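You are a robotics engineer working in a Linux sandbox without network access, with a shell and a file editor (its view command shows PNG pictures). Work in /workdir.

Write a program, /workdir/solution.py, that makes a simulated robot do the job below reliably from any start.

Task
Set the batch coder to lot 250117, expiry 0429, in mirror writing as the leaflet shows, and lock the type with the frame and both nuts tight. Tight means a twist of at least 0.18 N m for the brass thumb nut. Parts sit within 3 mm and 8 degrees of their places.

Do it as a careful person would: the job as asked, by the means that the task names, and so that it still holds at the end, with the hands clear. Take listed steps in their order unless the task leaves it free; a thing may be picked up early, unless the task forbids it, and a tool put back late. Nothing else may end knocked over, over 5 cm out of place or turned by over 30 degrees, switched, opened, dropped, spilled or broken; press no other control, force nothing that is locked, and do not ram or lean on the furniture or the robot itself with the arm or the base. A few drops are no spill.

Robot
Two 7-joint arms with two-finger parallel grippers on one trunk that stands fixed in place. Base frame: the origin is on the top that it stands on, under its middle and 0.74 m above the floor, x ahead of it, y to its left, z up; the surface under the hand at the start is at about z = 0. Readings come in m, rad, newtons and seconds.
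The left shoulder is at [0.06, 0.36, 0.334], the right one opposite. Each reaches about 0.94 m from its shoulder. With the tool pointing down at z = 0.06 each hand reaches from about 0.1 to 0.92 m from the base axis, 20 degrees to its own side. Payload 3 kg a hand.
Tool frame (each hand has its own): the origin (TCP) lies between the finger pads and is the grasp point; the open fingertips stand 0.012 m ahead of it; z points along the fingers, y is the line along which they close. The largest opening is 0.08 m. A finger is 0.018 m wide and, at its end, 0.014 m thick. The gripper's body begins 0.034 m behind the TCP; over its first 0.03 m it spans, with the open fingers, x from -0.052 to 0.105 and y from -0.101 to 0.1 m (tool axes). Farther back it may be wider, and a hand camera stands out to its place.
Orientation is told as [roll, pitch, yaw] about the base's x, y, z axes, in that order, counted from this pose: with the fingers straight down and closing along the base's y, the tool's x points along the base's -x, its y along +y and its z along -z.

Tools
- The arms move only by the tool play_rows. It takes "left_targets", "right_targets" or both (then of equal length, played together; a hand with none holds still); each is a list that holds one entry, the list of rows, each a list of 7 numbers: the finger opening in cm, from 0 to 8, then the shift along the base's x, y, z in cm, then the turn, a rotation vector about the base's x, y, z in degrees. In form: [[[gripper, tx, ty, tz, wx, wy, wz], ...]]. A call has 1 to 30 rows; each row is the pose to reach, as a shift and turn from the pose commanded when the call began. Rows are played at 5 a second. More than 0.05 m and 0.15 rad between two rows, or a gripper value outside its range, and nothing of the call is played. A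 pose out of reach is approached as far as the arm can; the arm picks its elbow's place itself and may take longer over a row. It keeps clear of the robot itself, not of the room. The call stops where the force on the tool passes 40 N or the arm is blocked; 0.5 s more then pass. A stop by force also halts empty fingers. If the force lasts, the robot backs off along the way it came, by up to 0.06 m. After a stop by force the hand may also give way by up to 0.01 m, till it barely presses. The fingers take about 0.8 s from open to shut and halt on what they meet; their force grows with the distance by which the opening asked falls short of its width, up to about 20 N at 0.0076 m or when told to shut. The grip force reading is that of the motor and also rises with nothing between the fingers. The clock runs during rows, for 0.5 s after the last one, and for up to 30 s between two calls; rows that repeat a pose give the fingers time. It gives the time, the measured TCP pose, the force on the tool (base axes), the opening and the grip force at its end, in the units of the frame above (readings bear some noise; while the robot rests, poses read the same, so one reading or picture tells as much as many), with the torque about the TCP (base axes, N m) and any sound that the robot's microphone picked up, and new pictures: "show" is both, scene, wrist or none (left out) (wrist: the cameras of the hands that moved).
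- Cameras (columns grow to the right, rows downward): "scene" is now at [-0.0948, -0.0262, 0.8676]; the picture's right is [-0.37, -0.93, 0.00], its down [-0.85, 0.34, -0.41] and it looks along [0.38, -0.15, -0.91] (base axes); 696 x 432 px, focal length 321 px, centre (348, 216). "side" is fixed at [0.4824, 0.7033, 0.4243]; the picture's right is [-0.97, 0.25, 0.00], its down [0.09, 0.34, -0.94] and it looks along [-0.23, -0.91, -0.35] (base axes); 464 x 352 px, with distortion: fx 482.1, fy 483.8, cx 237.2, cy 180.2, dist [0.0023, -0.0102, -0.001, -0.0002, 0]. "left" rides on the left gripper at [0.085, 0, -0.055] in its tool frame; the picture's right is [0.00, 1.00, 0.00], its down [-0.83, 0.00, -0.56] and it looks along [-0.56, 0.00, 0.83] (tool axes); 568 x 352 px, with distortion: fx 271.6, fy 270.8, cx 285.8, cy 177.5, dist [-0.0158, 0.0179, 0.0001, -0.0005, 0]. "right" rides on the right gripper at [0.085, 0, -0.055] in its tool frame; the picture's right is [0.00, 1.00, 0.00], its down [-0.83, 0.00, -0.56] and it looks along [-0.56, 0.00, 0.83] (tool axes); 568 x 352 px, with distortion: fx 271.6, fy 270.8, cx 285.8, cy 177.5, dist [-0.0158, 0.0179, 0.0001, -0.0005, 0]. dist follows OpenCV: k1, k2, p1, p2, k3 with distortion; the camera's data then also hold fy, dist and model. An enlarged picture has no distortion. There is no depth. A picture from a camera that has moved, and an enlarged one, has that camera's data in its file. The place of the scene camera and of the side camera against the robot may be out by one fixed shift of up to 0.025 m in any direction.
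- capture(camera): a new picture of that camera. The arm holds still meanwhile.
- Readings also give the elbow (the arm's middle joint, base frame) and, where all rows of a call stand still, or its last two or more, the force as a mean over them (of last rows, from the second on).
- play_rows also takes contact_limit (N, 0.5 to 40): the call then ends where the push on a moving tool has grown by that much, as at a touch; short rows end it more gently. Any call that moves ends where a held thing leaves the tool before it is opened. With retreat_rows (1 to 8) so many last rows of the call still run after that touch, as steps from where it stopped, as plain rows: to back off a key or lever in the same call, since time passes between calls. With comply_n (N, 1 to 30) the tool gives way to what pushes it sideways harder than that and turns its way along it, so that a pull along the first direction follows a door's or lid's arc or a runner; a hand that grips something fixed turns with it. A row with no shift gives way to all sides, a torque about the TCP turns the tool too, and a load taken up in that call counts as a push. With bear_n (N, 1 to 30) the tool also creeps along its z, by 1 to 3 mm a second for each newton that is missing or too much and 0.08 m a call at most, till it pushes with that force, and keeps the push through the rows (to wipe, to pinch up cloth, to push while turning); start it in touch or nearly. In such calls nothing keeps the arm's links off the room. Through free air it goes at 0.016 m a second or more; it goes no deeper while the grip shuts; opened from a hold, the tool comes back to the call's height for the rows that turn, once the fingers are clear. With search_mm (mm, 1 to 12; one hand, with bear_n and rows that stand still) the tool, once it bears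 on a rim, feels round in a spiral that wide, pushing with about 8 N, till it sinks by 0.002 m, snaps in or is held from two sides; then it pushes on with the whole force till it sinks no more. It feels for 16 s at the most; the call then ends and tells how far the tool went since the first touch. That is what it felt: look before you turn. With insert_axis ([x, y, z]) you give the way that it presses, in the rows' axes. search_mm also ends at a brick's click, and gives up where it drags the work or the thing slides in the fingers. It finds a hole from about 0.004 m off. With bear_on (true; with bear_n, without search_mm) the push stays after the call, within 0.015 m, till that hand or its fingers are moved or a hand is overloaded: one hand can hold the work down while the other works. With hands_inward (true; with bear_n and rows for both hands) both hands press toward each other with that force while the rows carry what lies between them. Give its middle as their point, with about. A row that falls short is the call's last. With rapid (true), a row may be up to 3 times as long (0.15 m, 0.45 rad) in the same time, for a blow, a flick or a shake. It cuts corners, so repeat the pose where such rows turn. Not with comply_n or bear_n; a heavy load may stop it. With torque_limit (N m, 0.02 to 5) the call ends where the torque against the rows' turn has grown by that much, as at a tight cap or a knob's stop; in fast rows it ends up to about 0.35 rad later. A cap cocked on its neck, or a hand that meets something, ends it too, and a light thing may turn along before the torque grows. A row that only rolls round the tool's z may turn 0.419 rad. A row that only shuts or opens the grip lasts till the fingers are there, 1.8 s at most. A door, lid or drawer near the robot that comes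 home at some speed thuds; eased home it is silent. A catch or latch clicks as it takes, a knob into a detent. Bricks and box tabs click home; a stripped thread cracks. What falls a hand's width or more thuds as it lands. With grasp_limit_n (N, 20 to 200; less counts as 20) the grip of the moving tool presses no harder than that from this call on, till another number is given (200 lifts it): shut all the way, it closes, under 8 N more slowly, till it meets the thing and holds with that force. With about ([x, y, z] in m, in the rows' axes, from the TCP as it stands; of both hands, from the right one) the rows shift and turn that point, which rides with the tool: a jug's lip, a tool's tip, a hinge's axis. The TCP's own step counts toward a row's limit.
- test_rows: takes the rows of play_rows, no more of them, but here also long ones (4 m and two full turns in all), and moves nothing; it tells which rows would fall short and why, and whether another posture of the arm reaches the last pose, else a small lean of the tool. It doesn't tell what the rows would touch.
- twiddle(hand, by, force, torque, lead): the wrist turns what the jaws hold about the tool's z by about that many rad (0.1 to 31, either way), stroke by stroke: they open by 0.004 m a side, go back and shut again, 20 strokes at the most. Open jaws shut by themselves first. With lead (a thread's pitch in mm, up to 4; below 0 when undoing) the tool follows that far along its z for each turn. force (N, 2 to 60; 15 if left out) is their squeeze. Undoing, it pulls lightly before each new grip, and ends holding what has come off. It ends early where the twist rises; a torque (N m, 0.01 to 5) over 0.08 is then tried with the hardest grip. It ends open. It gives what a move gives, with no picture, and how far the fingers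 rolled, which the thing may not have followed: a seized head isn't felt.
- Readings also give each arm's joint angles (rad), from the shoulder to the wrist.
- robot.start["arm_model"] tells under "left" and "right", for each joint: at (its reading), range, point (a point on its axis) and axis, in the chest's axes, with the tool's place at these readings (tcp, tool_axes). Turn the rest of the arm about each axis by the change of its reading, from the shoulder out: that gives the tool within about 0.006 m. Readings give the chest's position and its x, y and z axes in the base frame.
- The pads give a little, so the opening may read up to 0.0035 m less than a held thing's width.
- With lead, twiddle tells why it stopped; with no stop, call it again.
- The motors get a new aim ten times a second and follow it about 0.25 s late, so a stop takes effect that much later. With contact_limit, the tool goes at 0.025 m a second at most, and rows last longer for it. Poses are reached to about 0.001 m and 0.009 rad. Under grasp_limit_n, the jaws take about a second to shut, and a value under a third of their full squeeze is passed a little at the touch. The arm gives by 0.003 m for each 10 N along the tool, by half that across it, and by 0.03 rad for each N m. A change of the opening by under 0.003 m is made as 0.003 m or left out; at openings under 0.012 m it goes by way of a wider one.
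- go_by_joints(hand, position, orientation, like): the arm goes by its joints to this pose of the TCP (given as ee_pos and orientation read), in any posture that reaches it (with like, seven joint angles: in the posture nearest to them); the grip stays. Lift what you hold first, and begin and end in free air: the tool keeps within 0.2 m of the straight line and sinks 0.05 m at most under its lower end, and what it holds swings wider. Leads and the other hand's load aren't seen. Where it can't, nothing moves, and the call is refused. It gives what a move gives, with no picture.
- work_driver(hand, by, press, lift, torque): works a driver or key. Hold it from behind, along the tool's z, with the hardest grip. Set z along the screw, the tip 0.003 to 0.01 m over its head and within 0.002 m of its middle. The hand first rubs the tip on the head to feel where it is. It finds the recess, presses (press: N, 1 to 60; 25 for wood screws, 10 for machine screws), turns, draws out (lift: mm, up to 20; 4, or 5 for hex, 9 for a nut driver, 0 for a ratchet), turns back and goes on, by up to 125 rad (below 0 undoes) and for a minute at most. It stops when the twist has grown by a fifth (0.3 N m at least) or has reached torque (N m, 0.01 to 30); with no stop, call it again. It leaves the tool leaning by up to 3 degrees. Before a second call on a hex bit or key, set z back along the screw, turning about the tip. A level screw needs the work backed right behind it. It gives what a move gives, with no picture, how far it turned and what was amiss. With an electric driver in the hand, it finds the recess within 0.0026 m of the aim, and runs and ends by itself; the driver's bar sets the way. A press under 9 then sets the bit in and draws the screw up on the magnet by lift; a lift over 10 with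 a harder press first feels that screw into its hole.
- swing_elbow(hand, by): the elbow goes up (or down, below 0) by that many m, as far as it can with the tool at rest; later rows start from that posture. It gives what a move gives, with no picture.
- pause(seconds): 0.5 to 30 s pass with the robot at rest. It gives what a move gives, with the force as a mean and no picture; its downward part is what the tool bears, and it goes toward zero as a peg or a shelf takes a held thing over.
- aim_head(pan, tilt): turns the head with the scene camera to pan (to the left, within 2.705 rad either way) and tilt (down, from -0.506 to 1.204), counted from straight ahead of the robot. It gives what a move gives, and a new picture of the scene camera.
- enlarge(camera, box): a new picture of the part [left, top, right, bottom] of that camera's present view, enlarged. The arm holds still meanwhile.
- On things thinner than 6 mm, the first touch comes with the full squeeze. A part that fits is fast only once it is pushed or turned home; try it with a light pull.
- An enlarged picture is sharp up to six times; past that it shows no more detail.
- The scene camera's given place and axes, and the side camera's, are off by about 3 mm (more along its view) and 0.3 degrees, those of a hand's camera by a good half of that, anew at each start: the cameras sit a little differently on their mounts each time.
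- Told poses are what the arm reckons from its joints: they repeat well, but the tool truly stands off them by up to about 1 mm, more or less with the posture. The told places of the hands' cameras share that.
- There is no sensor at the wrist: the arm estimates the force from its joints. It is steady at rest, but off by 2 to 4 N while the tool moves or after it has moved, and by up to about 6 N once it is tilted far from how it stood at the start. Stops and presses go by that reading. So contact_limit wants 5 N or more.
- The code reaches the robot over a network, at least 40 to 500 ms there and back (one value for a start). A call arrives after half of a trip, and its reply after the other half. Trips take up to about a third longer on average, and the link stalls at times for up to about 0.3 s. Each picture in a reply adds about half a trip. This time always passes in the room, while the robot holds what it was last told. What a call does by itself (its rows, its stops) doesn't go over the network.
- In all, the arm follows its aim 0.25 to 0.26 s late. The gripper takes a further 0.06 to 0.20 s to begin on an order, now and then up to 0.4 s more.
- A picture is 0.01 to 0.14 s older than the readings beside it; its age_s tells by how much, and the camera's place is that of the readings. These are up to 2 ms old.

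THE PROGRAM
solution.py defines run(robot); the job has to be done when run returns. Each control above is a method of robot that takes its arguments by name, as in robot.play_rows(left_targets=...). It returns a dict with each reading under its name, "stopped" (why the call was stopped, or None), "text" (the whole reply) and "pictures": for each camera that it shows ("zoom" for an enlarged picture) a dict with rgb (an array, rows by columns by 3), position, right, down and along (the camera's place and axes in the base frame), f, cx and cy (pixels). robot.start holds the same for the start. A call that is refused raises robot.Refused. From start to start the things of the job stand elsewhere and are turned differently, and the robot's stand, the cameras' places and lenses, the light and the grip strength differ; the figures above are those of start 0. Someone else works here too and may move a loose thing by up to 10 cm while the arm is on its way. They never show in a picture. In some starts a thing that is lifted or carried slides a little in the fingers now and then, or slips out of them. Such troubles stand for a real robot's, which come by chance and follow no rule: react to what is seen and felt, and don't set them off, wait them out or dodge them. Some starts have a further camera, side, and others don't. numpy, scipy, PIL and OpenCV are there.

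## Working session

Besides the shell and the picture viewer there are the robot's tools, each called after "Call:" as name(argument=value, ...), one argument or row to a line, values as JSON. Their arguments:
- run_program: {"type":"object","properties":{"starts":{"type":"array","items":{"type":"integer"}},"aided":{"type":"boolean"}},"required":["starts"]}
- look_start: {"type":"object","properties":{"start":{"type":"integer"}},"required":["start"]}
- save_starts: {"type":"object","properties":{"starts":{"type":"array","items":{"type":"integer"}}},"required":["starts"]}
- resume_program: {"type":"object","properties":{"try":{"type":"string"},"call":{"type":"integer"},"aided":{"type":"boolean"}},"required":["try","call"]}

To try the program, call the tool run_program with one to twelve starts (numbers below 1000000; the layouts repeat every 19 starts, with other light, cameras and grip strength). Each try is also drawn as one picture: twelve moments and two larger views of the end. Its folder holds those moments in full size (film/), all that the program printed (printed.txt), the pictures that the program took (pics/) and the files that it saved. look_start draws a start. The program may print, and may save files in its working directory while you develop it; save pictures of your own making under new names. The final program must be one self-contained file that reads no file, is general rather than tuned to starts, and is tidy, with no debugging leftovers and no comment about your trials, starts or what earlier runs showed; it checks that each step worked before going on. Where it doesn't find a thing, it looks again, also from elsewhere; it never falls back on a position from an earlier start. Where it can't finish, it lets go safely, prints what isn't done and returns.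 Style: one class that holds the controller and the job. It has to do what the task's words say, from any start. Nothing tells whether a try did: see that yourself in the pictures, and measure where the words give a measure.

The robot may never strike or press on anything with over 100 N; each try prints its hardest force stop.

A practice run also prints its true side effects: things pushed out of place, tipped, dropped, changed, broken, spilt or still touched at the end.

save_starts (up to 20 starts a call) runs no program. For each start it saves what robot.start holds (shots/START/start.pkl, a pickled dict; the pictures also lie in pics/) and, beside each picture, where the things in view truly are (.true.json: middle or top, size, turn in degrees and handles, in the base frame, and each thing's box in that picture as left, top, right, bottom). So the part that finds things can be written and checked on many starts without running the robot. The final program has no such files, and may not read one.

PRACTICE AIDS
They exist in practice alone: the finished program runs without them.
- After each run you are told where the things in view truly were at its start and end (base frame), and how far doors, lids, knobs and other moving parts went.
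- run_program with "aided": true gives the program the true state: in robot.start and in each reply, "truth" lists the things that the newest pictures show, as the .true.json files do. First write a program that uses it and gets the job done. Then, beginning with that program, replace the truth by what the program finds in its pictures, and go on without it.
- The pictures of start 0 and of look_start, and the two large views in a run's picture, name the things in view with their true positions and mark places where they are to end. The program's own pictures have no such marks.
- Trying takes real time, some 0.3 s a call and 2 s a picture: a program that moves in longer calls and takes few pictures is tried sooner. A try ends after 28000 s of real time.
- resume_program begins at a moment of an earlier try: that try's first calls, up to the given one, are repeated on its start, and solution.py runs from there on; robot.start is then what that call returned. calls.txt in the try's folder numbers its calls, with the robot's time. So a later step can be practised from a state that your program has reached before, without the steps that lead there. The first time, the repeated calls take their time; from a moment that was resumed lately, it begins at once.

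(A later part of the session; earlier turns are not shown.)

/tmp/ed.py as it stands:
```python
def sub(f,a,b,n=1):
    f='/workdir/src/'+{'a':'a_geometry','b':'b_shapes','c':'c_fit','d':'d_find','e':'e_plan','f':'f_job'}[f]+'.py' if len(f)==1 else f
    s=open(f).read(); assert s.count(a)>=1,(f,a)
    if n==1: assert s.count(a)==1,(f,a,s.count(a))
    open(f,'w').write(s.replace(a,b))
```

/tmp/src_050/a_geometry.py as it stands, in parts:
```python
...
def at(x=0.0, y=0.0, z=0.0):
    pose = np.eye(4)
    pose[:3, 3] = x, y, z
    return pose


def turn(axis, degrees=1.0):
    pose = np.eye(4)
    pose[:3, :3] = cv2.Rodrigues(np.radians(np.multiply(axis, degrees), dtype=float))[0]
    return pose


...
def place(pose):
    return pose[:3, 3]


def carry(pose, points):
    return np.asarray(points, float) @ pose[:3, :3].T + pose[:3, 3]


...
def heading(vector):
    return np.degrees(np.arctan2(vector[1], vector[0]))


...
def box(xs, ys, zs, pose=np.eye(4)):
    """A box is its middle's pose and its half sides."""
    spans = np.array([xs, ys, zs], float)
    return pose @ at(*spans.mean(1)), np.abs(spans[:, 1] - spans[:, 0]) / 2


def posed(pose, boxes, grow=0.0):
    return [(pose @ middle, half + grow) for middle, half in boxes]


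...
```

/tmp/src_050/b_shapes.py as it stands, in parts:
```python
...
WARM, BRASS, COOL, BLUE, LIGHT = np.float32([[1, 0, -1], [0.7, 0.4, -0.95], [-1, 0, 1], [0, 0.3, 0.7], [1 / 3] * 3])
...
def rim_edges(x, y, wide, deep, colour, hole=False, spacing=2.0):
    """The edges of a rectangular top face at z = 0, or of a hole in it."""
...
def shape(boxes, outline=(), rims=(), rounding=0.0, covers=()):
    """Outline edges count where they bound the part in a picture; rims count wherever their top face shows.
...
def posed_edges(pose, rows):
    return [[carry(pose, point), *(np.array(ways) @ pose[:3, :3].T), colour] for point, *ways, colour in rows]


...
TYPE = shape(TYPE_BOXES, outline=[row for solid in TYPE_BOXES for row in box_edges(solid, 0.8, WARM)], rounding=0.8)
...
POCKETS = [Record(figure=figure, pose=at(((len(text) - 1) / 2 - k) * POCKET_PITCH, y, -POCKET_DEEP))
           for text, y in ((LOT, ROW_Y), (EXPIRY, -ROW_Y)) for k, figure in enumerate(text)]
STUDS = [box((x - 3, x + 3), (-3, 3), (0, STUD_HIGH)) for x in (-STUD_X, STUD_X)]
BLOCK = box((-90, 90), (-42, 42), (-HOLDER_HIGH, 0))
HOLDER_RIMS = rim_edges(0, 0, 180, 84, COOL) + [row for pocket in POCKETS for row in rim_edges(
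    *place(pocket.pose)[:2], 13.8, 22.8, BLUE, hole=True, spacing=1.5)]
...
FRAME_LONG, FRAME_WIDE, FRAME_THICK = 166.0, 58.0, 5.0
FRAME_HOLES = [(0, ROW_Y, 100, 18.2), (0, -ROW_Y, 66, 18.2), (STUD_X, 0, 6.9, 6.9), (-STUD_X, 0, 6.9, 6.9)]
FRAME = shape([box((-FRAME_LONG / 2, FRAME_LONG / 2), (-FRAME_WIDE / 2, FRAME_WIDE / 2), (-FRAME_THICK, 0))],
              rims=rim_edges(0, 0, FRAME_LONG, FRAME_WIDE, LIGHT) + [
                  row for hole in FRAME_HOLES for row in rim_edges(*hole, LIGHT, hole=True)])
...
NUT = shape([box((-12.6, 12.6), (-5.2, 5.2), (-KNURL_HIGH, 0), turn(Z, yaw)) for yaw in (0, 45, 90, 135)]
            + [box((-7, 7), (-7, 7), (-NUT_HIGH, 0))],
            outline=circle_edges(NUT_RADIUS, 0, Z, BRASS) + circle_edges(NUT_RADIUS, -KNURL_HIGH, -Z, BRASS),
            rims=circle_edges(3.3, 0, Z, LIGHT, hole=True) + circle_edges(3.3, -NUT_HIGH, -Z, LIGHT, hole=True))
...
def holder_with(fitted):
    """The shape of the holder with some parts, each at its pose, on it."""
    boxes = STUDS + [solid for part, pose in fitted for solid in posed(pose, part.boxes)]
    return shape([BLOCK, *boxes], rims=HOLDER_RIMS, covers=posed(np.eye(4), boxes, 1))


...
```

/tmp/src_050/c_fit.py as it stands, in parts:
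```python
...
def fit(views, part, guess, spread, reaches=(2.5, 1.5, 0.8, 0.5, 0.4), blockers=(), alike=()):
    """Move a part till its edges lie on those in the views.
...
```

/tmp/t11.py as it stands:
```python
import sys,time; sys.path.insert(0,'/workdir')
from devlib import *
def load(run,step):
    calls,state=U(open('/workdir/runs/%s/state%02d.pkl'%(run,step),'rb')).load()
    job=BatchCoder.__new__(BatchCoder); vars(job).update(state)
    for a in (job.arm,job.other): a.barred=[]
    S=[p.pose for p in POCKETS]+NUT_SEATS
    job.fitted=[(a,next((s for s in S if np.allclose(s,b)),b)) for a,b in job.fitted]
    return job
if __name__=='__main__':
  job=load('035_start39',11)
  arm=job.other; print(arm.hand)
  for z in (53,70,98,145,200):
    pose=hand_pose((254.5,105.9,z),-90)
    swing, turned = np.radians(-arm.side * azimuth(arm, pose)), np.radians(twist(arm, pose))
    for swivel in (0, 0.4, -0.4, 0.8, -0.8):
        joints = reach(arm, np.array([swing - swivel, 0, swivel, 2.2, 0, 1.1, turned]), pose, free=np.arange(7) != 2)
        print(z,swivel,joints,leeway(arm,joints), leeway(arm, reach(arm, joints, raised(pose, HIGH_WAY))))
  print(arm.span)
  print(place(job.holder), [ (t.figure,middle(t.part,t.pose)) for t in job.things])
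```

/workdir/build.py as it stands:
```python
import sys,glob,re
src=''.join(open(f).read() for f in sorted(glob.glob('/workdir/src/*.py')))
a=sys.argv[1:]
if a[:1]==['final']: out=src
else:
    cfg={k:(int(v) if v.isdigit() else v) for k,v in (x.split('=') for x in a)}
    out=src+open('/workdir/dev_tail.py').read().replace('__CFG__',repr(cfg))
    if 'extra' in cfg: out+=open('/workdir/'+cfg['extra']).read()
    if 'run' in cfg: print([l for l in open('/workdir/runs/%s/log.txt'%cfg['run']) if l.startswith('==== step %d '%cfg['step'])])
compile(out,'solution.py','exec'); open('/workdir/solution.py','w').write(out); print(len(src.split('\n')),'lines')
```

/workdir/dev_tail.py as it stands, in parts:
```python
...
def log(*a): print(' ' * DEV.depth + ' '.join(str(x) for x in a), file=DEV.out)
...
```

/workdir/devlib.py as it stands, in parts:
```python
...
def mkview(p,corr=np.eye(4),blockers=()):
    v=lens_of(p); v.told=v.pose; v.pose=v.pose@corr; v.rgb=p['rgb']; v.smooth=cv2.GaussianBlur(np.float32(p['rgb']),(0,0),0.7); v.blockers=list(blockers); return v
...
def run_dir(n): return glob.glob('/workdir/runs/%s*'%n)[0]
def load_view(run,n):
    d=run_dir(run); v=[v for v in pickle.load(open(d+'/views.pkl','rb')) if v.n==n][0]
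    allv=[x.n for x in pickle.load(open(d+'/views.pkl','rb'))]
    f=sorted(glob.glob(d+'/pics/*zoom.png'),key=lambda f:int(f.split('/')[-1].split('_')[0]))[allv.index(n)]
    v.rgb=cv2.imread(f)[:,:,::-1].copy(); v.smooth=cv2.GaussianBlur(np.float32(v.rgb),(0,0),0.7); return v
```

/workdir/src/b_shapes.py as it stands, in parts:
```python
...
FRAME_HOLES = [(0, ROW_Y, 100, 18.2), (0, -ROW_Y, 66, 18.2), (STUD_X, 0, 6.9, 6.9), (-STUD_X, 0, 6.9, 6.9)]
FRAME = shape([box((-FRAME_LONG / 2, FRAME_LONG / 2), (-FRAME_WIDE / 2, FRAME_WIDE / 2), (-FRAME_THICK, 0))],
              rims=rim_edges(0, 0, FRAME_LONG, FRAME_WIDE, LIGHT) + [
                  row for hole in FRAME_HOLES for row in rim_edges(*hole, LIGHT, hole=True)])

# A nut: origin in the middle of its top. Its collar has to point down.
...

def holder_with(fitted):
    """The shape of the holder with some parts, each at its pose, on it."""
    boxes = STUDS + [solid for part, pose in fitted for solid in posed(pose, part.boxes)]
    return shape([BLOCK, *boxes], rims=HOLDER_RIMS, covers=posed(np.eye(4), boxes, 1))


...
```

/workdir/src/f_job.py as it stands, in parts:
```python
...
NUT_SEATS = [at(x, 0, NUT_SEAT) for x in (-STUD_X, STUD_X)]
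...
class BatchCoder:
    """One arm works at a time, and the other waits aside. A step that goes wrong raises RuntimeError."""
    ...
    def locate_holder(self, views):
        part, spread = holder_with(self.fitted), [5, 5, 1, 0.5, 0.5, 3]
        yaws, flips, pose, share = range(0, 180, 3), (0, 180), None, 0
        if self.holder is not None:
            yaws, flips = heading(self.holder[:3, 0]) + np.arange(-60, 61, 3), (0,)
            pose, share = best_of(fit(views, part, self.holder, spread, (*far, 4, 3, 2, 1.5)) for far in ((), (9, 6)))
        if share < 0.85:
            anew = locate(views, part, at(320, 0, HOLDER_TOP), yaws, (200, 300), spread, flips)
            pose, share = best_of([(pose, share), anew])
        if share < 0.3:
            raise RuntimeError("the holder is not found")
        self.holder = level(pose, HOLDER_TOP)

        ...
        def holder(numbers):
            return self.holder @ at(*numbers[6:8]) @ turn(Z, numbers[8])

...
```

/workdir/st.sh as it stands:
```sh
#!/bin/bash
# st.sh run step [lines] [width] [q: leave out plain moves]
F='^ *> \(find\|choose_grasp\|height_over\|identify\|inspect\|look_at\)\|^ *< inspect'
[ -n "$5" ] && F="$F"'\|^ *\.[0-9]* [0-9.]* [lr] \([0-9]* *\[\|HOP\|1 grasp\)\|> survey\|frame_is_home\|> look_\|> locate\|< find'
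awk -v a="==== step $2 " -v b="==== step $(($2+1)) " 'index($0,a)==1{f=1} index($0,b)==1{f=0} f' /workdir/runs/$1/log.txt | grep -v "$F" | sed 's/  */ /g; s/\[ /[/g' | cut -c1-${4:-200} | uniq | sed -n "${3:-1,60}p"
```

View /workdir/v/m.png

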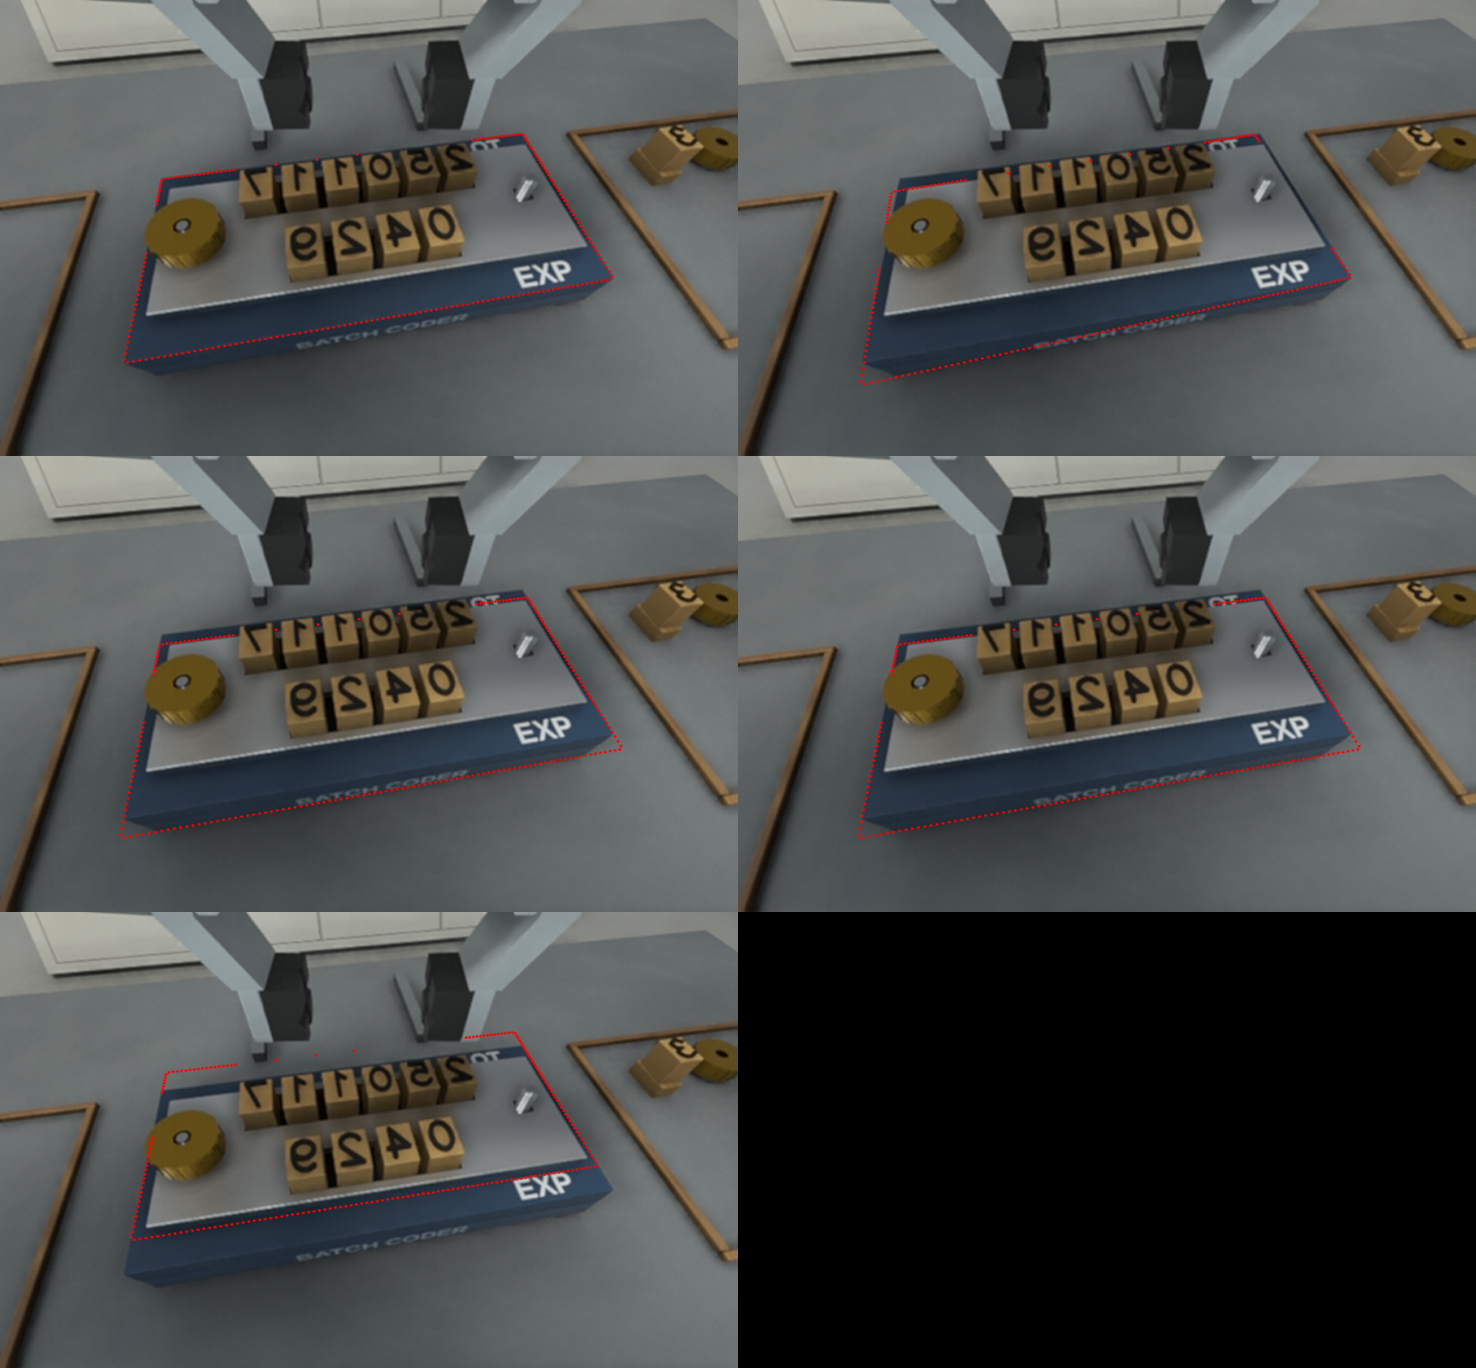

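```bash
cd /workdir && cat > /tmp/t24.py <<'EOF'
import sys; sys.path.insert(0,'/workdir'); sys.path.insert(0,'/tmp')
from t11 import *
import re, json
def hw2(fitted):
    boxes = STUDS + [solid for part, pose in fitted for solid in posed(pose, part.boxes)]
    rims=HOLDER_RIMS+[row for part,pose in fitted if part is FRAME for row in posed_edges(pose, rim_edges(0,0,FRAME_LONG,FRAME_WIDE,LIGHT))]
    covers=posed(np.eye(4),STUDS,1)+[solid for part, pose in fitted for solid in posed(pose, part.boxes, -0.1 if part is FRAME else 1)]
    return shape([BLOCK,*boxes],rims=rims,covers=covers)
sp=[5,5,1,.5,.5,3]
d='/workdir/runs/050_start211/pics/'
j=json.load(open(d+'585_zoom.json')); j['rgb']=cv2.imread(d+'585_zoom.png')[:,:,::-1].copy(); v=mkview(j)
fitted=[(TYPE,p.pose) for p in POCKETS]+[(FRAME,at(z=6)),(NUT,NUT_SEATS[0])]
for g in (at(320,80,32)@turn(Z,-90), at(315,80,32)@turn(Z,-94), at(312,80,32)@turn(Z,-90)):
  for R in ((4,3,2,1.5),(9,6,4,3,2,1.5)):
    pose,s=fit([v],hw2(fitted),g,sp,R); print(place(pose),heading(pose[:3,0]),s)
for run in sys.argv[1:]:
  d=run_dir(run); L=open(d+'/log.txt').read()
  for step in (14,15):
    try: job=load(run,step); job2=load(run,step+1)
    except Exception as e: continue
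    seg=L.split('==== step %d '%(step+1))[0].split('==== step %d '%step)[1]
    ns=[(int(n),np.array(p.split(),float),float(y)) for n,p,y in re.findall(r'fit (\d+) HOLDER P\[([^\]]*)\] y(\S+)',seg)]
    n=ns[-1][0]; v=load_view(run,n)
    out=[]
    for p in (holder_with(job2.fitted),hw2(job2.fitted)):
      for R in ((9,6,4,3,2,1.5),(4,3,2,1.5)):
        pose,s=fit([v],p,job.holder,sp,R); out.append('%s %.1f %.2f'%(place(pose)[:2].round(1),heading(pose[:3,0]),s))
    print(run,n,'was',place(job.holder)[:2].round(1),' | '.join(out))
    for n,pl,y in ns[:-1]:
        v=load_view(run,n); g=at(*pl)@turn(Z,y)
        bl=posed(v.fits[0][1],NUT.boxes,1.5) if v.fits[0][0]=='NUT' else []
        a,sa=fit([v],holder_with(job.fitted),g,[2,2,.5,.2,.2,.7],(3,2,1.2,.7,.5),bl)
        b,sb=fit([v],hw2(job.fitted),g,[2,2,.5,.2,.2,.7],(3,2,1.2,.7,.5),bl)
        st=place(NUT_SEATS[step-14])
        print('     work',n,'%.2f %.2f'%(sa,sb),carry(b,st)-carry(a,st))
EOF
python3 /tmp/t24.py 049_start96 049_start104 049_start100 049_start101 049_start103 049_start112
```

```text
[318.38  79.85  33.54] -90.12594648525454 0.7254335260115607
[318.38  79.85  33.54] -90.12087046867592 0.7341040462427746
[315.76  78.71  33.03] -92.61201827168014 0.3457142857142857
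[318.38  79.87  33.55] -90.13638327689107 0.7254335260115607
[312.58  79.94  33.53] -90.0768564627039 0.4813753581661891
[318.38  79.84  33.55] -90.11654894928925 0.7283236994219653
049_start96 724 was [270.1  79.2] [269.6  79.5] -90.1 0.82 | [269.6  79.5] -90.1 0.82 | [270.1  79.3] -90.2 0.75 | [270.1  79.4] -90.2 0.73
     work 650 0.76 0.53 [ 1.4  -0.85  0.89]
     work 653 0.45 0.55 [ 1.08 -0.02 -0.  ]
049_start96 867 was [269.6  79.5] [268.7  80.3] -91.4 1.00 | [268.7  80.3] -91.4 1.00 | [269.1  80. ] -91.5 0.99 | [269.1  80. ] -91.5 0.99
     work 783 0.77 0.81 [ 0.21 -0.   -0.07]
     work 796 1.00 0.92 [ 0.34 -0.22 -0.42]
     work 799 1.00 0.69 [0.05 0.16 0.03]
049_start104 540 was [ 320.7 -120. ] [ 314.5 -120. ] -89.6 0.68 | [ 320.1 -119.9] -89.6 0.73 | [ 319.5 -119.8] -89.5 0.73 | [ 319.5 -119.8] -89.5 0.73
     work 469 0.96 0.55 [-0.8   0.05 -0.48]
     work 472 0.82 0.54 [-1.11  0.09 -0.2 ]
049_start104 672 was [ 314.5 -120. ] [ 319.7 -120. ] -90.0 1.00 | [ 319.7 -120. ] -90.0 1.00 | [ 319.6 -118.9] -90.0 0.98 | [ 319.6 -118.9] -90.0 0.98
     work 553 0.11 0.21 [ 1.12  0.01 -0.04]
     work 592 0.91 0.82 [-0.45  0.07  0.17]
     work 605 1.00 0.88 [-0.09 -0.13 -0.04]
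     work 608 1.00 0.88 [-0.07 -0.12 -0.02]
049_start100 450 was [ 317.1 -120. ] [ 316.4 -120.1] -88.6 0.90 | [ 316.4 -120.1] -88.6 0.90 | [ 316.1 -120.1] -88.5 0.93 | [ 316.1 -120.1] -88.5 0.93
     work 382 1.00 0.95 [ 0.17  0.1  -1.1 ]
     work 385 1.00 0.69 [-0.29  0.08 -0.54]
049_start100 547 was [ 316.4 -120.1] [ 315.8 -120. ] -88.9 1.00 | [ 315.8 -120. ] -88.9 1.00 | [ 315.8 -119.9] -89.0 0.99 | [ 315.8 -119.9] -89.0 0.99
     work 463 1.00 0.87 [-0.1   0.78 -0.04]
     work 466 1.00 0.81 [-0.03  0.   -0.  ]
049_start101 706 was [319.7  80.1] [313.4  80.3] -90.0 0.71 | [319.3  80.4] -90.0 0.82 | [319.   80.4] -89.8 0.84 | [319.   80.4] -89.8 0.84
     work 630 0.96 0.89 [-0.18 -0.05 -0.85]
     work 633 0.79 0.69 [-0.89 -0.08  0.26]
049_start101 899 was [313.4  80.3] [317.   69.7] -91.5 0.83 | [317.3  80. ] -91.5 1.00 | [317.3  79.9] -91.4 0.99 | [317.3  79.9] -91.4 0.99
     work 721 0.09 0.24 [ 0.36 -0.63 -0.21]
     work 765 0.37 0.91 [ 2.48 -0.25 -0.59]
     work 824 1.00 0.99 [ 0.15 -0.01 -0.1 ]
     work 827 1.00 0.84 [ 0.1  -0.08 -0.11]
049_start103 516 was [320.1  81.3] [320.8  80.3] -90.2 0.96 | [320.8  80.3] -90.2 0.96 | [321.1  80.2] -90.4 0.91 | [321.1  80.2] -90.4 0.91
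     work 438 0.76 0.72 [ 0.63  0.17 -0.26]
     work 441 0.56 0.70 [ 0.87 -0.11  0.06]
049_start103 609 was [320.8  80.3] [319.   80.8] -91.2 1.00 | [319.   80.8] -91.2 1.00 | [319.   81.2] -91.3 1.00 | [319.   81.2] -91.3 1.00
     work 534 1.00 0.94 [-0.1   0.31 -0.08]
     work 537 1.00 0.85 [ 0.   -0.08 -0.03]
049_start112 508 was [270.   29.1] [270.   29.2] -90.2 0.72 | [270.   29.2] -90.2 0.71 | [270.5  28.6] -90.6 0.73 | [270.5  28.6] -90.6 0.73
     work 430 0.71 0.57 [ 1.12 -0.04 -0.06]
     work 433 0.42 0.53 [ 1.11  0.09 -0.06]
049_start112 592 was [270.   29.2] [269.5  29.2] -90.5 1.00 | [269.5  29.2] -90.5 1.00 | [269.9  28.2] -90.6 1.00 | [269.9  28.2] -90.6 1.00
     work 521 0.72 0.69 [ 0.1  -1.11 -0.1 ]
     work 524 0.57 0.65 [ 0.03 -1.13 -0.09]
```

```bash
cd /workdir && cat > /tmp/e51.py <<'EOF'
exec(open('/tmp/ed.py').read())
sub('b', '''FRAME = shape([box((-FRAME_LONG / 2, FRAME_LONG / 2), (-FRAME_WIDE / 2, FRAME_WIDE / 2), (-FRAME_THICK, 0))],
              rims=rim_edges(0, 0, FRAME_LONG, FRAME_WIDE, LIGHT) + [
                  row for hole in FRAME_HOLES for row in rim_edges(*hole, LIGHT, hole=True)])
''', '''FRAME_OUTLINE = rim_edges(0, 0, FRAME_LONG, FRAME_WIDE, LIGHT)
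FRAME = shape([box((-FRAME_LONG / 2, FRAME_LONG / 2), (-FRAME_WIDE / 2, FRAME_WIDE / 2), (-FRAME_THICK, 0))],
              rims=FRAME_OUTLINE + [row for hole in FRAME_HOLES for row in rim_edges(*hole, LIGHT, hole=True)])
''')
sub('b', '''def holder_with(fitted):
    """The shape of the holder with some parts, each at its pose, on it."""
    boxes = STUDS + [solid for part, pose in fitted for solid in posed(pose, part.boxes)]
    return shape([BLOCK, *boxes], rims=HOLDER_RIMS, covers=posed(np.eye(4), boxes, 1))
''', '''def holder_with(fitted, rough=False):
    """The shape of the holder with some parts, each at its pose, on it.

    The frame shows better than the holder but has some play, so its outline counts only for a rough fit.
    """
    rims, boxes = list(HOLDER_RIMS), list(STUDS)
    for part, pose in fitted:
        if rough and part is FRAME:
            rims += posed_edges(pose, FRAME_OUTLINE)
        else:
            boxes += posed(pose, part.boxes)
    return shape([BLOCK, *boxes], rims=rims, covers=posed(np.eye(4), boxes, 1))
''')
sub('f', '''        part, spread = holder_with(self.fitted), [5, 5, 1, 0.5, 0.5, 3]
''', '''        part, spread = holder_with(self.fitted, rough=True), [5, 5, 1, 0.5, 0.5, 3]
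''')
EOF
python3 /tmp/e51.py && python3 build.py final && cat > /tmp/t25.py <<'EOF'
import sys; sys.path.insert(0,'/workdir'); sys.path.insert(0,'/tmp')
from t11 import *
import re, json, time
d='/workdir/runs/050_start211/pics/'
j=json.load(open(d+'585_zoom.json')); j['rgb']=cv2.imread(d+'585_zoom.png')[:,:,::-1].copy(); v=mkview(j)
fitted=[(TYPE,p.pose) for p in POCKETS]+[(FRAME,at(z=6)),(NUT,NUT_SEATS[0])]
job=Record(fitted=fitted,holder=at(320,80,32)@turn(Z,-90)); BatchCoder.locate_holder(job,[v]); print(place(job.holder),heading(job.holder[:3,0]))
rng=np.random.default_rng(0)
for run in sys.argv[1:]:
  d=run_dir(run); L=open(d+'/log.txt').read()
  for step in (14,15):
    job=load(run,step); job2=load(run,step+1)
    seg=L.split('==== step %d '%(step+1))[0].split('==== step %d '%step)[1]
    n=int(re.findall(r'fit (\d+) HOLDER',seg)[-1]); v=load_view(run,n); out=[]
    for k in range(5):
        j=Record(fitted=job2.fitted,holder=job.holder@at(*rng.normal(0,3*k,2))@turn(Z,rng.normal(0,2*k)))
        try: BatchCoder.locate_holder(j,[v]); out.append('%s %.1f'%(place(j.holder)[:2].round(1),heading(j.holder[:3,0])))
        except RuntimeError as e: out.append('none')
    print(run,n,' | '.join(out))
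EOF
python3 /tmp/t25.py 049_start96 049_start104 049_start100 049_start101 049_start103 049_start112; ./st.sh 049_start100 15 30,140 190 | grep -v "look_at_nut\|fit " | head -70
```

```text
1767 lines
[318.38  79.85  32.  ] -90.12087046867592
049_start96 724 [269.9  79.2] -90.2 | [270.   79.2] -90.2 | [270.   79.3] -90.2 | [270.   79.2] -90.2 | [269.9  79.2] -90.2
049_start96 867 [269.1  80. ] -91.5 | [269.1  80. ] -91.5 | [269.1  80. ] -91.5 | [269.1  80. ] -91.5 | [269.1  80. ] -91.5
049_start104 540 [ 319.5 -119.8] -89.5 | [ 319.5 -119.8] -89.5 | [ 319.5 -119.8] -89.5 | none | [ 330.  -119.4] -89.5
049_start104 672 [ 319.6 -118.9] -90.0 | [ 319.6 -118.9] -90.0 | [ 319.6 -118.9] -90.0 | [ 319.6 -116.9] -90.0 | [ 319.6 -118.9] -90.0
049_start100 450 [ 316.1 -120.1] -88.5 | [ 316.1 -120.1] -88.5 | [ 316.1 -120.1] -88.5 | [315.4 -93.2] -88.4 | [ 326.4 -119.6] -88.4
049_start100 547 [ 315.8 -119.9] -89.0 | [ 315.8 -119.9] -89.0 | [ 315.8 -119.9] -89.0 | [ 315.8 -119.9] -89.0 | [ 315.8 -119.9] -89.0
049_start101 706 [319.   80.4] -89.8 | [319.   80.4] -89.8 | [319.   80.5] -89.8 | [319.   80.5] -89.8 | [329.3  80.7] -89.9
049_start101 899 [317.3  79.9] -91.4 | [317.3  79.9] -91.4 | [317.3  79.9] -91.4 | [317.3  79.9] -91.4 | [317.3  79.9] -91.4
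049_start103 516 [321.1  80.2] -90.4 | [321.1  80.2] -90.4 | [321.1  80.2] -90.4 | [321.1  80.2] -90.4 | [321.1  80.2] -90.4
049_start103 609 [319.   81.2] -91.3 | [319.   81.2] -91.3 | [319.   81.2] -91.3 | [319.   81.2] -91.3 | [319.   81.2] -91.3
049_start112 508 [270.4  28.5] -90.6 | [270.4  28.5] -90.6 | [270.4  28.4] -90.6 | [270.4  28.5] -90.6 | [270.4  28.5] -90.6
049_start112 592 [269.9  28.2] -90.6 | [269.9  28.2] -90.6 | [269.9  28.2] -90.6 | [269.9  28.2] -90.6 | [269.9  28.2] -90.6
 .472 735.8 l 1 [318.7 -188.2 58.9] [-0.1 0. -80.5] F [-1.6, 0.5, 1.2] Tz 0.18 w 33.2 0.1 q3 0.4 q7 2 
 .473 745.2 l 30 torque=0.72 [319.1 -188.6 59.1] [0. 0. -80.1] F [-0.5, 0.5, 0.9] Tz -0.09 w 32.7 0.0 q3 0.4 q7 2 
 .475 746.9 l 1 [319.1 -188.7 59.2] [0. 0. -80.7] F [0.0, 0.4, 1.5] Tz -0.1 w 32.7 0.0 q3 0.4 q7 1 
 .476 756.1 l 30 torque=0.72 [319.4 -188.7 58.9] [-0.1 0. -80.2] F [-0.1, -0.5, 1.0] Tz 0.2 w 33.2 0.1 q3 0.4 q7 2 
 .478 757.8 l 1 [319.3 -188.7 57.8] [0. 0. -80.5] F [-1.0, -0.2, 0.6] Tz 0.25 w 33.2 0.0 q3 0.4 q7 2 
 .479 766.9 l 30 torque=0.72 [319.2 -188. 58.2] [0.2 -0.1 -79.9] F [-0.7, 0.0, 1.9] Tz 0.05 w 33.2 0.1 q3 0.4 q7 3 
 .481 768.5 l 1 [318.7 -188.3 56.9] [0.3 -0.1 -80.5] F [-0.8, -0.6, 2.2] Tz 0.14 w 33.2 0.1 q3 0.4 q7 2 
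 .482 777.8 l 30 torque=0.72 [319.5 -188.1 57.5] [0. 0. -80.2] F [0.1, 0.0, 1.2] Tz 0.1 w 32.7 0.0 q3 0.4 q7 2 
 .484 779.4 l 1 [319. -188.1 56. ] [0. 0. -80.6] F [0.2, 0.1, 1.2] Tz 0.13 w 32.7 0.1 q3 0.4 q7 2 
 .485 788.3 l 30 torque=0.72 [318.7 -188.2 56.5] [0. 0. -79.9] F [-1.0, 1.0, 1.0] Tz 0.05 w 33.2 0.0 q3 0.4 q7 3 
 .487 790.0 l 1 [318.7 -188.2 56.7] [0.1 0. -80.4] F [-1.3, 1.2, 0.2] Tz 0.06 w 33.2 0.1 q3 0.4 q7 3 
 .488 799.0 l 30 torque=0.72 [318.6 -188. 56.5] [-0.2 0.1 -80. ] F [-0.5, 0.9, 0.7] Tz -0.08 w 32.7 0.0 q3 0.5 q7 3 
 .490 800.7 l 1 [318.3 -188.4 55.6] [-0.1 0. -80.5] F [-0.6, 0.4, 1.6] Tz -0.03 w 32.7 0.1 q3 0.5 q7 3 
 .491 809.6 l 30 torque=0.72 [319. -188.3 55.8] [-0.4 0.1 -80.2] F [-0.4, -0.1, 0.8] Tz 0.02 w 33.2 0.1 q3 0.5 q7 3 
 .493 811.2 l 1 [319. -188.3 54.5] [-0.3 0.1 -80.7] F [0.0, 0.8, 1.3] Tz 0.06 w 33.2 0.0 q3 0.5 q7 3 
 > tighten 88 0.40
 .494 814.1 l 9 torque=0.396 [319.1 -188.7 54.4] [0. 0.1 -168.6] F [0.5, -0.8, 0.9] Tz 0.18 w 25.1 21.8 q3 0.7 q7 -76 
 .495 816.2 l 5 torque=0.72 [318.5 -188.5 54.3] [-0.2 0. -80.2] F [-0.4, -0.1, 0.4] Tz 0.19 w 33.2 0.1 q3 0.5 q7 3 
 < tighten False
 .497 817.8 l 1 [318.7 -188.3 54.2] [-0.2 0. -80.7] F [-1.1, 0.3, 1.1] Tz 0.18 w 33.2 0.1 q3 0.5 q7 3 
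 > tighten 88 0.21
 .498 820.7 l 9 torque=0.207 [319.2 -188.7 54.1] [0.1 0. -168.8] F [0.8, -3.4, 1.1] Tz 0.02 w 25.1 21.9 q3 0.7 q7 -76 
 .499 823.2 l 5 torque=0.72 [319.5 -188.2 54. ] [-0.3 0. -79.7] F [-1.2, 0.7, 0.7] Tz 0.13 w 32.9 0.1 q3 0.5 q7 3 
 < tighten False
 .501 824.8 l 1 [319.3 -188.4 54. ] [-0.2 0. -80.3] F [-1.2, 0.5, 1.0] Tz 0.15 w 32.9 0.1 q3 0.5 q7 3 
 > tighten 88 0.40
 .502 827.9 l 9 torque=0.396 [319.2 -188.7 53.8] [0.1 -0.1 -168.6] F [1.3, -5.5, 0.8] Tz 0.12 w 24.6 22.2 q3 0.7 q7 -76 
 .503 830.8 l 5 torque=0.72 [319.2 -187.5 53.8] [0.1 0. -79.9] F [-0.4, 0.3, 0.1] Tz 0.03 w 32.7 0.0 q3 0.4 q7 3 
 < tighten False
 .505 832.5 l 1 [319. -187.6 53.9] [0.1 0.1 -80.5] F [-0.5, 0.0, 0.9] Tz 0.06 w 32.7 0.1 q3 0.4 q7 2 
 > tighten 88 0.21
 .506 836.1 l 9 torque=0.207 [319.6 -188.6 53.9] [0.2 0.1 -168.6] F [3.5, -2.2, 1.8] Tz 0.1 w 24.6 21.8 q3 0.7 q7 -76 
 .507 838.6 l 5 torque=0.72 [319.2 -187.8 53.7] [0. 0. -80.2] F [-1.5, 0.4, 1.8] Tz 0.15 w 32.7 0.1 q3 0.4 q7 2 
 < tighten False
 .509 840.3 l 1 [319. -187.9 53.7] [0. 0. -80.5] F [-0.3, 0.2, 0.7] Tz 0.18 w 32.7 0.1 q3 0.4 q7 2 
 > tighten 88 0.40
 .510 843.1 l 9 torque=0.396 [318.9 -189. 54.1] [0.3 0. -168.8] F [0.3, -5.2, 1.1] Tz 0.06 w 25.1 21.9 q3 0.7 q7 -77 
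 .511 845.2 l 5 torque=0.72 [318.7 -188.3 53.8] [0. 0. -79.8] F [-0.4, -0.1, 1.1] Tz 0.11 w 32.9 0.2 q3 0.4 q7 2 
 < tighten False
 .513 846.9 l 1 [318.5 -188.3 53.6] [0.1 0. -80.5] F [-0.4, 0.4, 1.1] Tz 0.08 w 32.9 0.0 q3 0.4 q7 2 
 > tighten 88 0.21
 .514 848.6 l 9 torque=0.207 [318.2 -188.5 53.7] [0. 0. -86.5] F [-1.2, -1.3, 1.0] Tz 0.18 w 24.8 22.0 q3 0.4 q7 -4 row 3 (left hand): the torque grew by the amount asked; the commanded pose
 .515 850.6 l 5 torque=0.72 [318.5 -188. 53.7] [-0.1 0. -80.7] F [-1.1, 0.3, 1.1] Tz 0.18 w 32.7 0.0 q3 0.4 q7 1 
 < tighten True
 .517 852.3 l 1 [318.5 -188. 53.8] [0. 0. -80.8] F [-1.0, 0.2, 1.2] Tz 0.18 w 32.7 0.1 q3 0.4 q7 1 
 > tighten 88 0.40
 .518 856.1 l 9 torque=0.396 [318.4 -188.8 54. ] [0.3 0.2 -168.9] F [-0.8, -3.4, 2.3] Tz 0.12 w 25.1 21.5 q3 0.7 q7 -77 
 .519 858.2 l 5 torque=0.72 [318.3 -188. 53.2] [-0.1 0. -80.4] F [-1.1, 0.8, 0.9] Tz 0.17 w 32.9 0.1 q3 0.4 q7 1 
 < tighten False
 .521 859.9 l 1 [318.6 -187.9 53.2] [0. 0.1 -80.9] F [-1.1, 1.1, 0.9] Tz 0.16 w 32.9 0.1 q3 0.4 q7 1 
 > tighten 88 0.21
 .522 861.6 l 9 torque=0.207 [318.1 -187.9 53.3] [-0.1 0. -91.1] F [-2.0, -1.7, 1.7] Tz 0.37 w 25.1 22.4 q3 0.4 q7 -8 row 4 (left hand): the torque grew by the amount asked; the commanded po
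 .523 863.7 l 5 torque=0.72 [318.3 -187.5 53.2] [-0.1 0.1 -81.1] F [-0.5, -0.9, 0.0] Tz 0.18 w 32.9 0.2 q3 0.4 q7 0 
 < tighten True
 .525 865.4 l 1 [318.4 -187.5 53.2] [-0.1 0.1 -81.2] F [-0.6, -1.0, 0.1] Tz 0.18 w 32.9 0.0 q3 0.4 q7 0 
 > tighten 88 0.40
 .526 869.2 l 9 torque=0.396 [319.1 -188.6 54.3] [0.2 0.2 -169. ] F [1.8, -1.5, 3.9] Tz 0.15 w 25.1 21.8 q3 0.7 q7 -77 
 .527 871.3 l 5 torque=0.72 [318.5 -187.8 53.1] [-0.1 0. -80.6] F [-0.5, 0.1, -0.2] Tz 0.06 w 32.9 0.1 q3 0.4 q7 1 
 < tighten False
 .529 872.9 l 1 [318.5 -187.9 53.2] [-0.1 0.1 -81.2] F [-0.4, -0.3, 0.5] Tz 0.09 w 32.9 0.1 q3 0.4 q7 0 
 > tighten 88 0.21
 .530 874.7 l 9 torque=0.207 [318.3 -189. 53.2] [0. 0.1 -93.4] F [-0.7, -0.2, 0.7] Tz 0.16 w 25.1 21.7 q3 0.4 q7 -10 row 4 (left hand): the torque grew by the amount asked; the commanded pos
 .531 876.8 l 5 torque=0.72 [318.4 -188.6 53.1] [-0.1 0.1 -80.9] F [-0.4, -0.6, 0.2] Tz 0.03 w 32.9 0.0 q3 0.4 q7 0 
 < tighten True
 .533 878.4 l 1 [317.5 -187.6 53.2] [-0.1 0.1 -80.5] F [-1.0, 0.2, 1.1] Tz 0.0 w 32.9 0.1 q3 0.4 q7 1 
 > tighten 88 0.40
 .534 882.1 l 9 torque=0.396 [318.7 -188.8 54. ] [0.1 0.1 -168.6] F [2.2, -3.9, 1.7] Tz -0.06 w 25.1 21.5 q3 0.7 q7 -77 
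 .535 884.2 l 5 torque=0.72 [318. -188.4 53.7] [-0.1 0. -80.2] F [-0.7, -0.2, 0.8] Tz 0.0 w 33.2 0.1 q3 0.4 q7 1 
 < tighten False
 .537 885.8 l 1 [318. -188.3 53.5] [-0.1 0. -80.7] F [-0.3, -0.4, 0.0] Tz 0.02 w 33.2 0.1 q3 0.4 q7 0 
```

```bash
cd /workdir && for r in 049_start104 049_start101; do grep -n "locate_holder\|look_over" runs/$r/log.txt | tail -8; done; cat > /tmp/t26.py <<'EOF'
import sys; sys.path.insert(0,'/workdir'); sys.path.insert(0,'/tmp')
from t11 import *
import re, json, time
rng=np.random.default_rng(0)
for run in sys.argv[1:]:
  d=run_dir(run); L=open(d+'/log.txt').read()
  seg=L.split('==== step 15 ')[1].split('> look_over')[0]
  last=int(re.findall(r'\n *\.(\d+) ',seg)[-1])+1
  V=[v.n for v in pickle.load(open(d+'/views.pkl','rb'))]
  ns=[n for n in V if n<=last][-4:]; print(ns)
  views=[load_view(run,n) for n in ns]; job=load(run,15); out=[]
  for k in range(8):
        j=Record(fitted=job.fitted,holder=job.holder@at(*rng.normal(0,2*k*k,2))@turn(Z,rng.normal(0,2*k)))
        try: BatchCoder.locate_holder(j,views); out.append('%s %.1f'%(place(j.holder)[:2].round(1),heading(j.holder[:3,0])))
        except RuntimeError as e: out.append('none')
  print(run,' | '.join(out))
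EOF
python3 /tmp/t26.py 049_start104 049_start101
```

```text
25: > look_over [..]
26:  > locate_holder [..]
619: > locate_holder [view425]
850:> locate_holder [view540]
892: > look_over [..]
893:  > locate_holder [..]
905:  > locate_holder [view592]
1045:> locate_holder [view672]
515:  > locate_holder [..]
529:  > locate_holder [view442]
771: > locate_holder [view596]
967:> locate_holder [view706]
1010: > look_over [..]
1011:  > locate_holder [..]
1029:  > locate_holder [view765]
1232:> locate_holder [view899]
[562, 565, 570, 573]
049_start104 [ 320.8 -119.7] -89.5 | [ 320.8 -119.7] -89.5 | [ 320.8 -119.7] -89.5 | [ 320.8 -119.7] -89.5 | [ 320.8 -119.7] -89.5 | [ 320.8 -119.7] -89.5 | [ 320.8 -119.7] -89.5 | [ 320.8 -119.7] -89.5
[730, 733, 738, 741]
049_start101 [318.6  80. ] -89.9 | [318.6  80. ] -89.9 | [318.6  80. ] -89.9 | [318.6  80. ] -89.9 | [318.6  80. ] -89.9 | [318.6  80. ] -89.9 | [318.6  80. ] -89.9 | [318.6  80. ] -89.9
```

```bash
cd /workdir && python3 build.py final && awk 'length>120{print FILENAME": "FNR}' solution.py; rm -rf /tmp/src_051; cp -r src /tmp/src_051
```

```text
1767 lines
```

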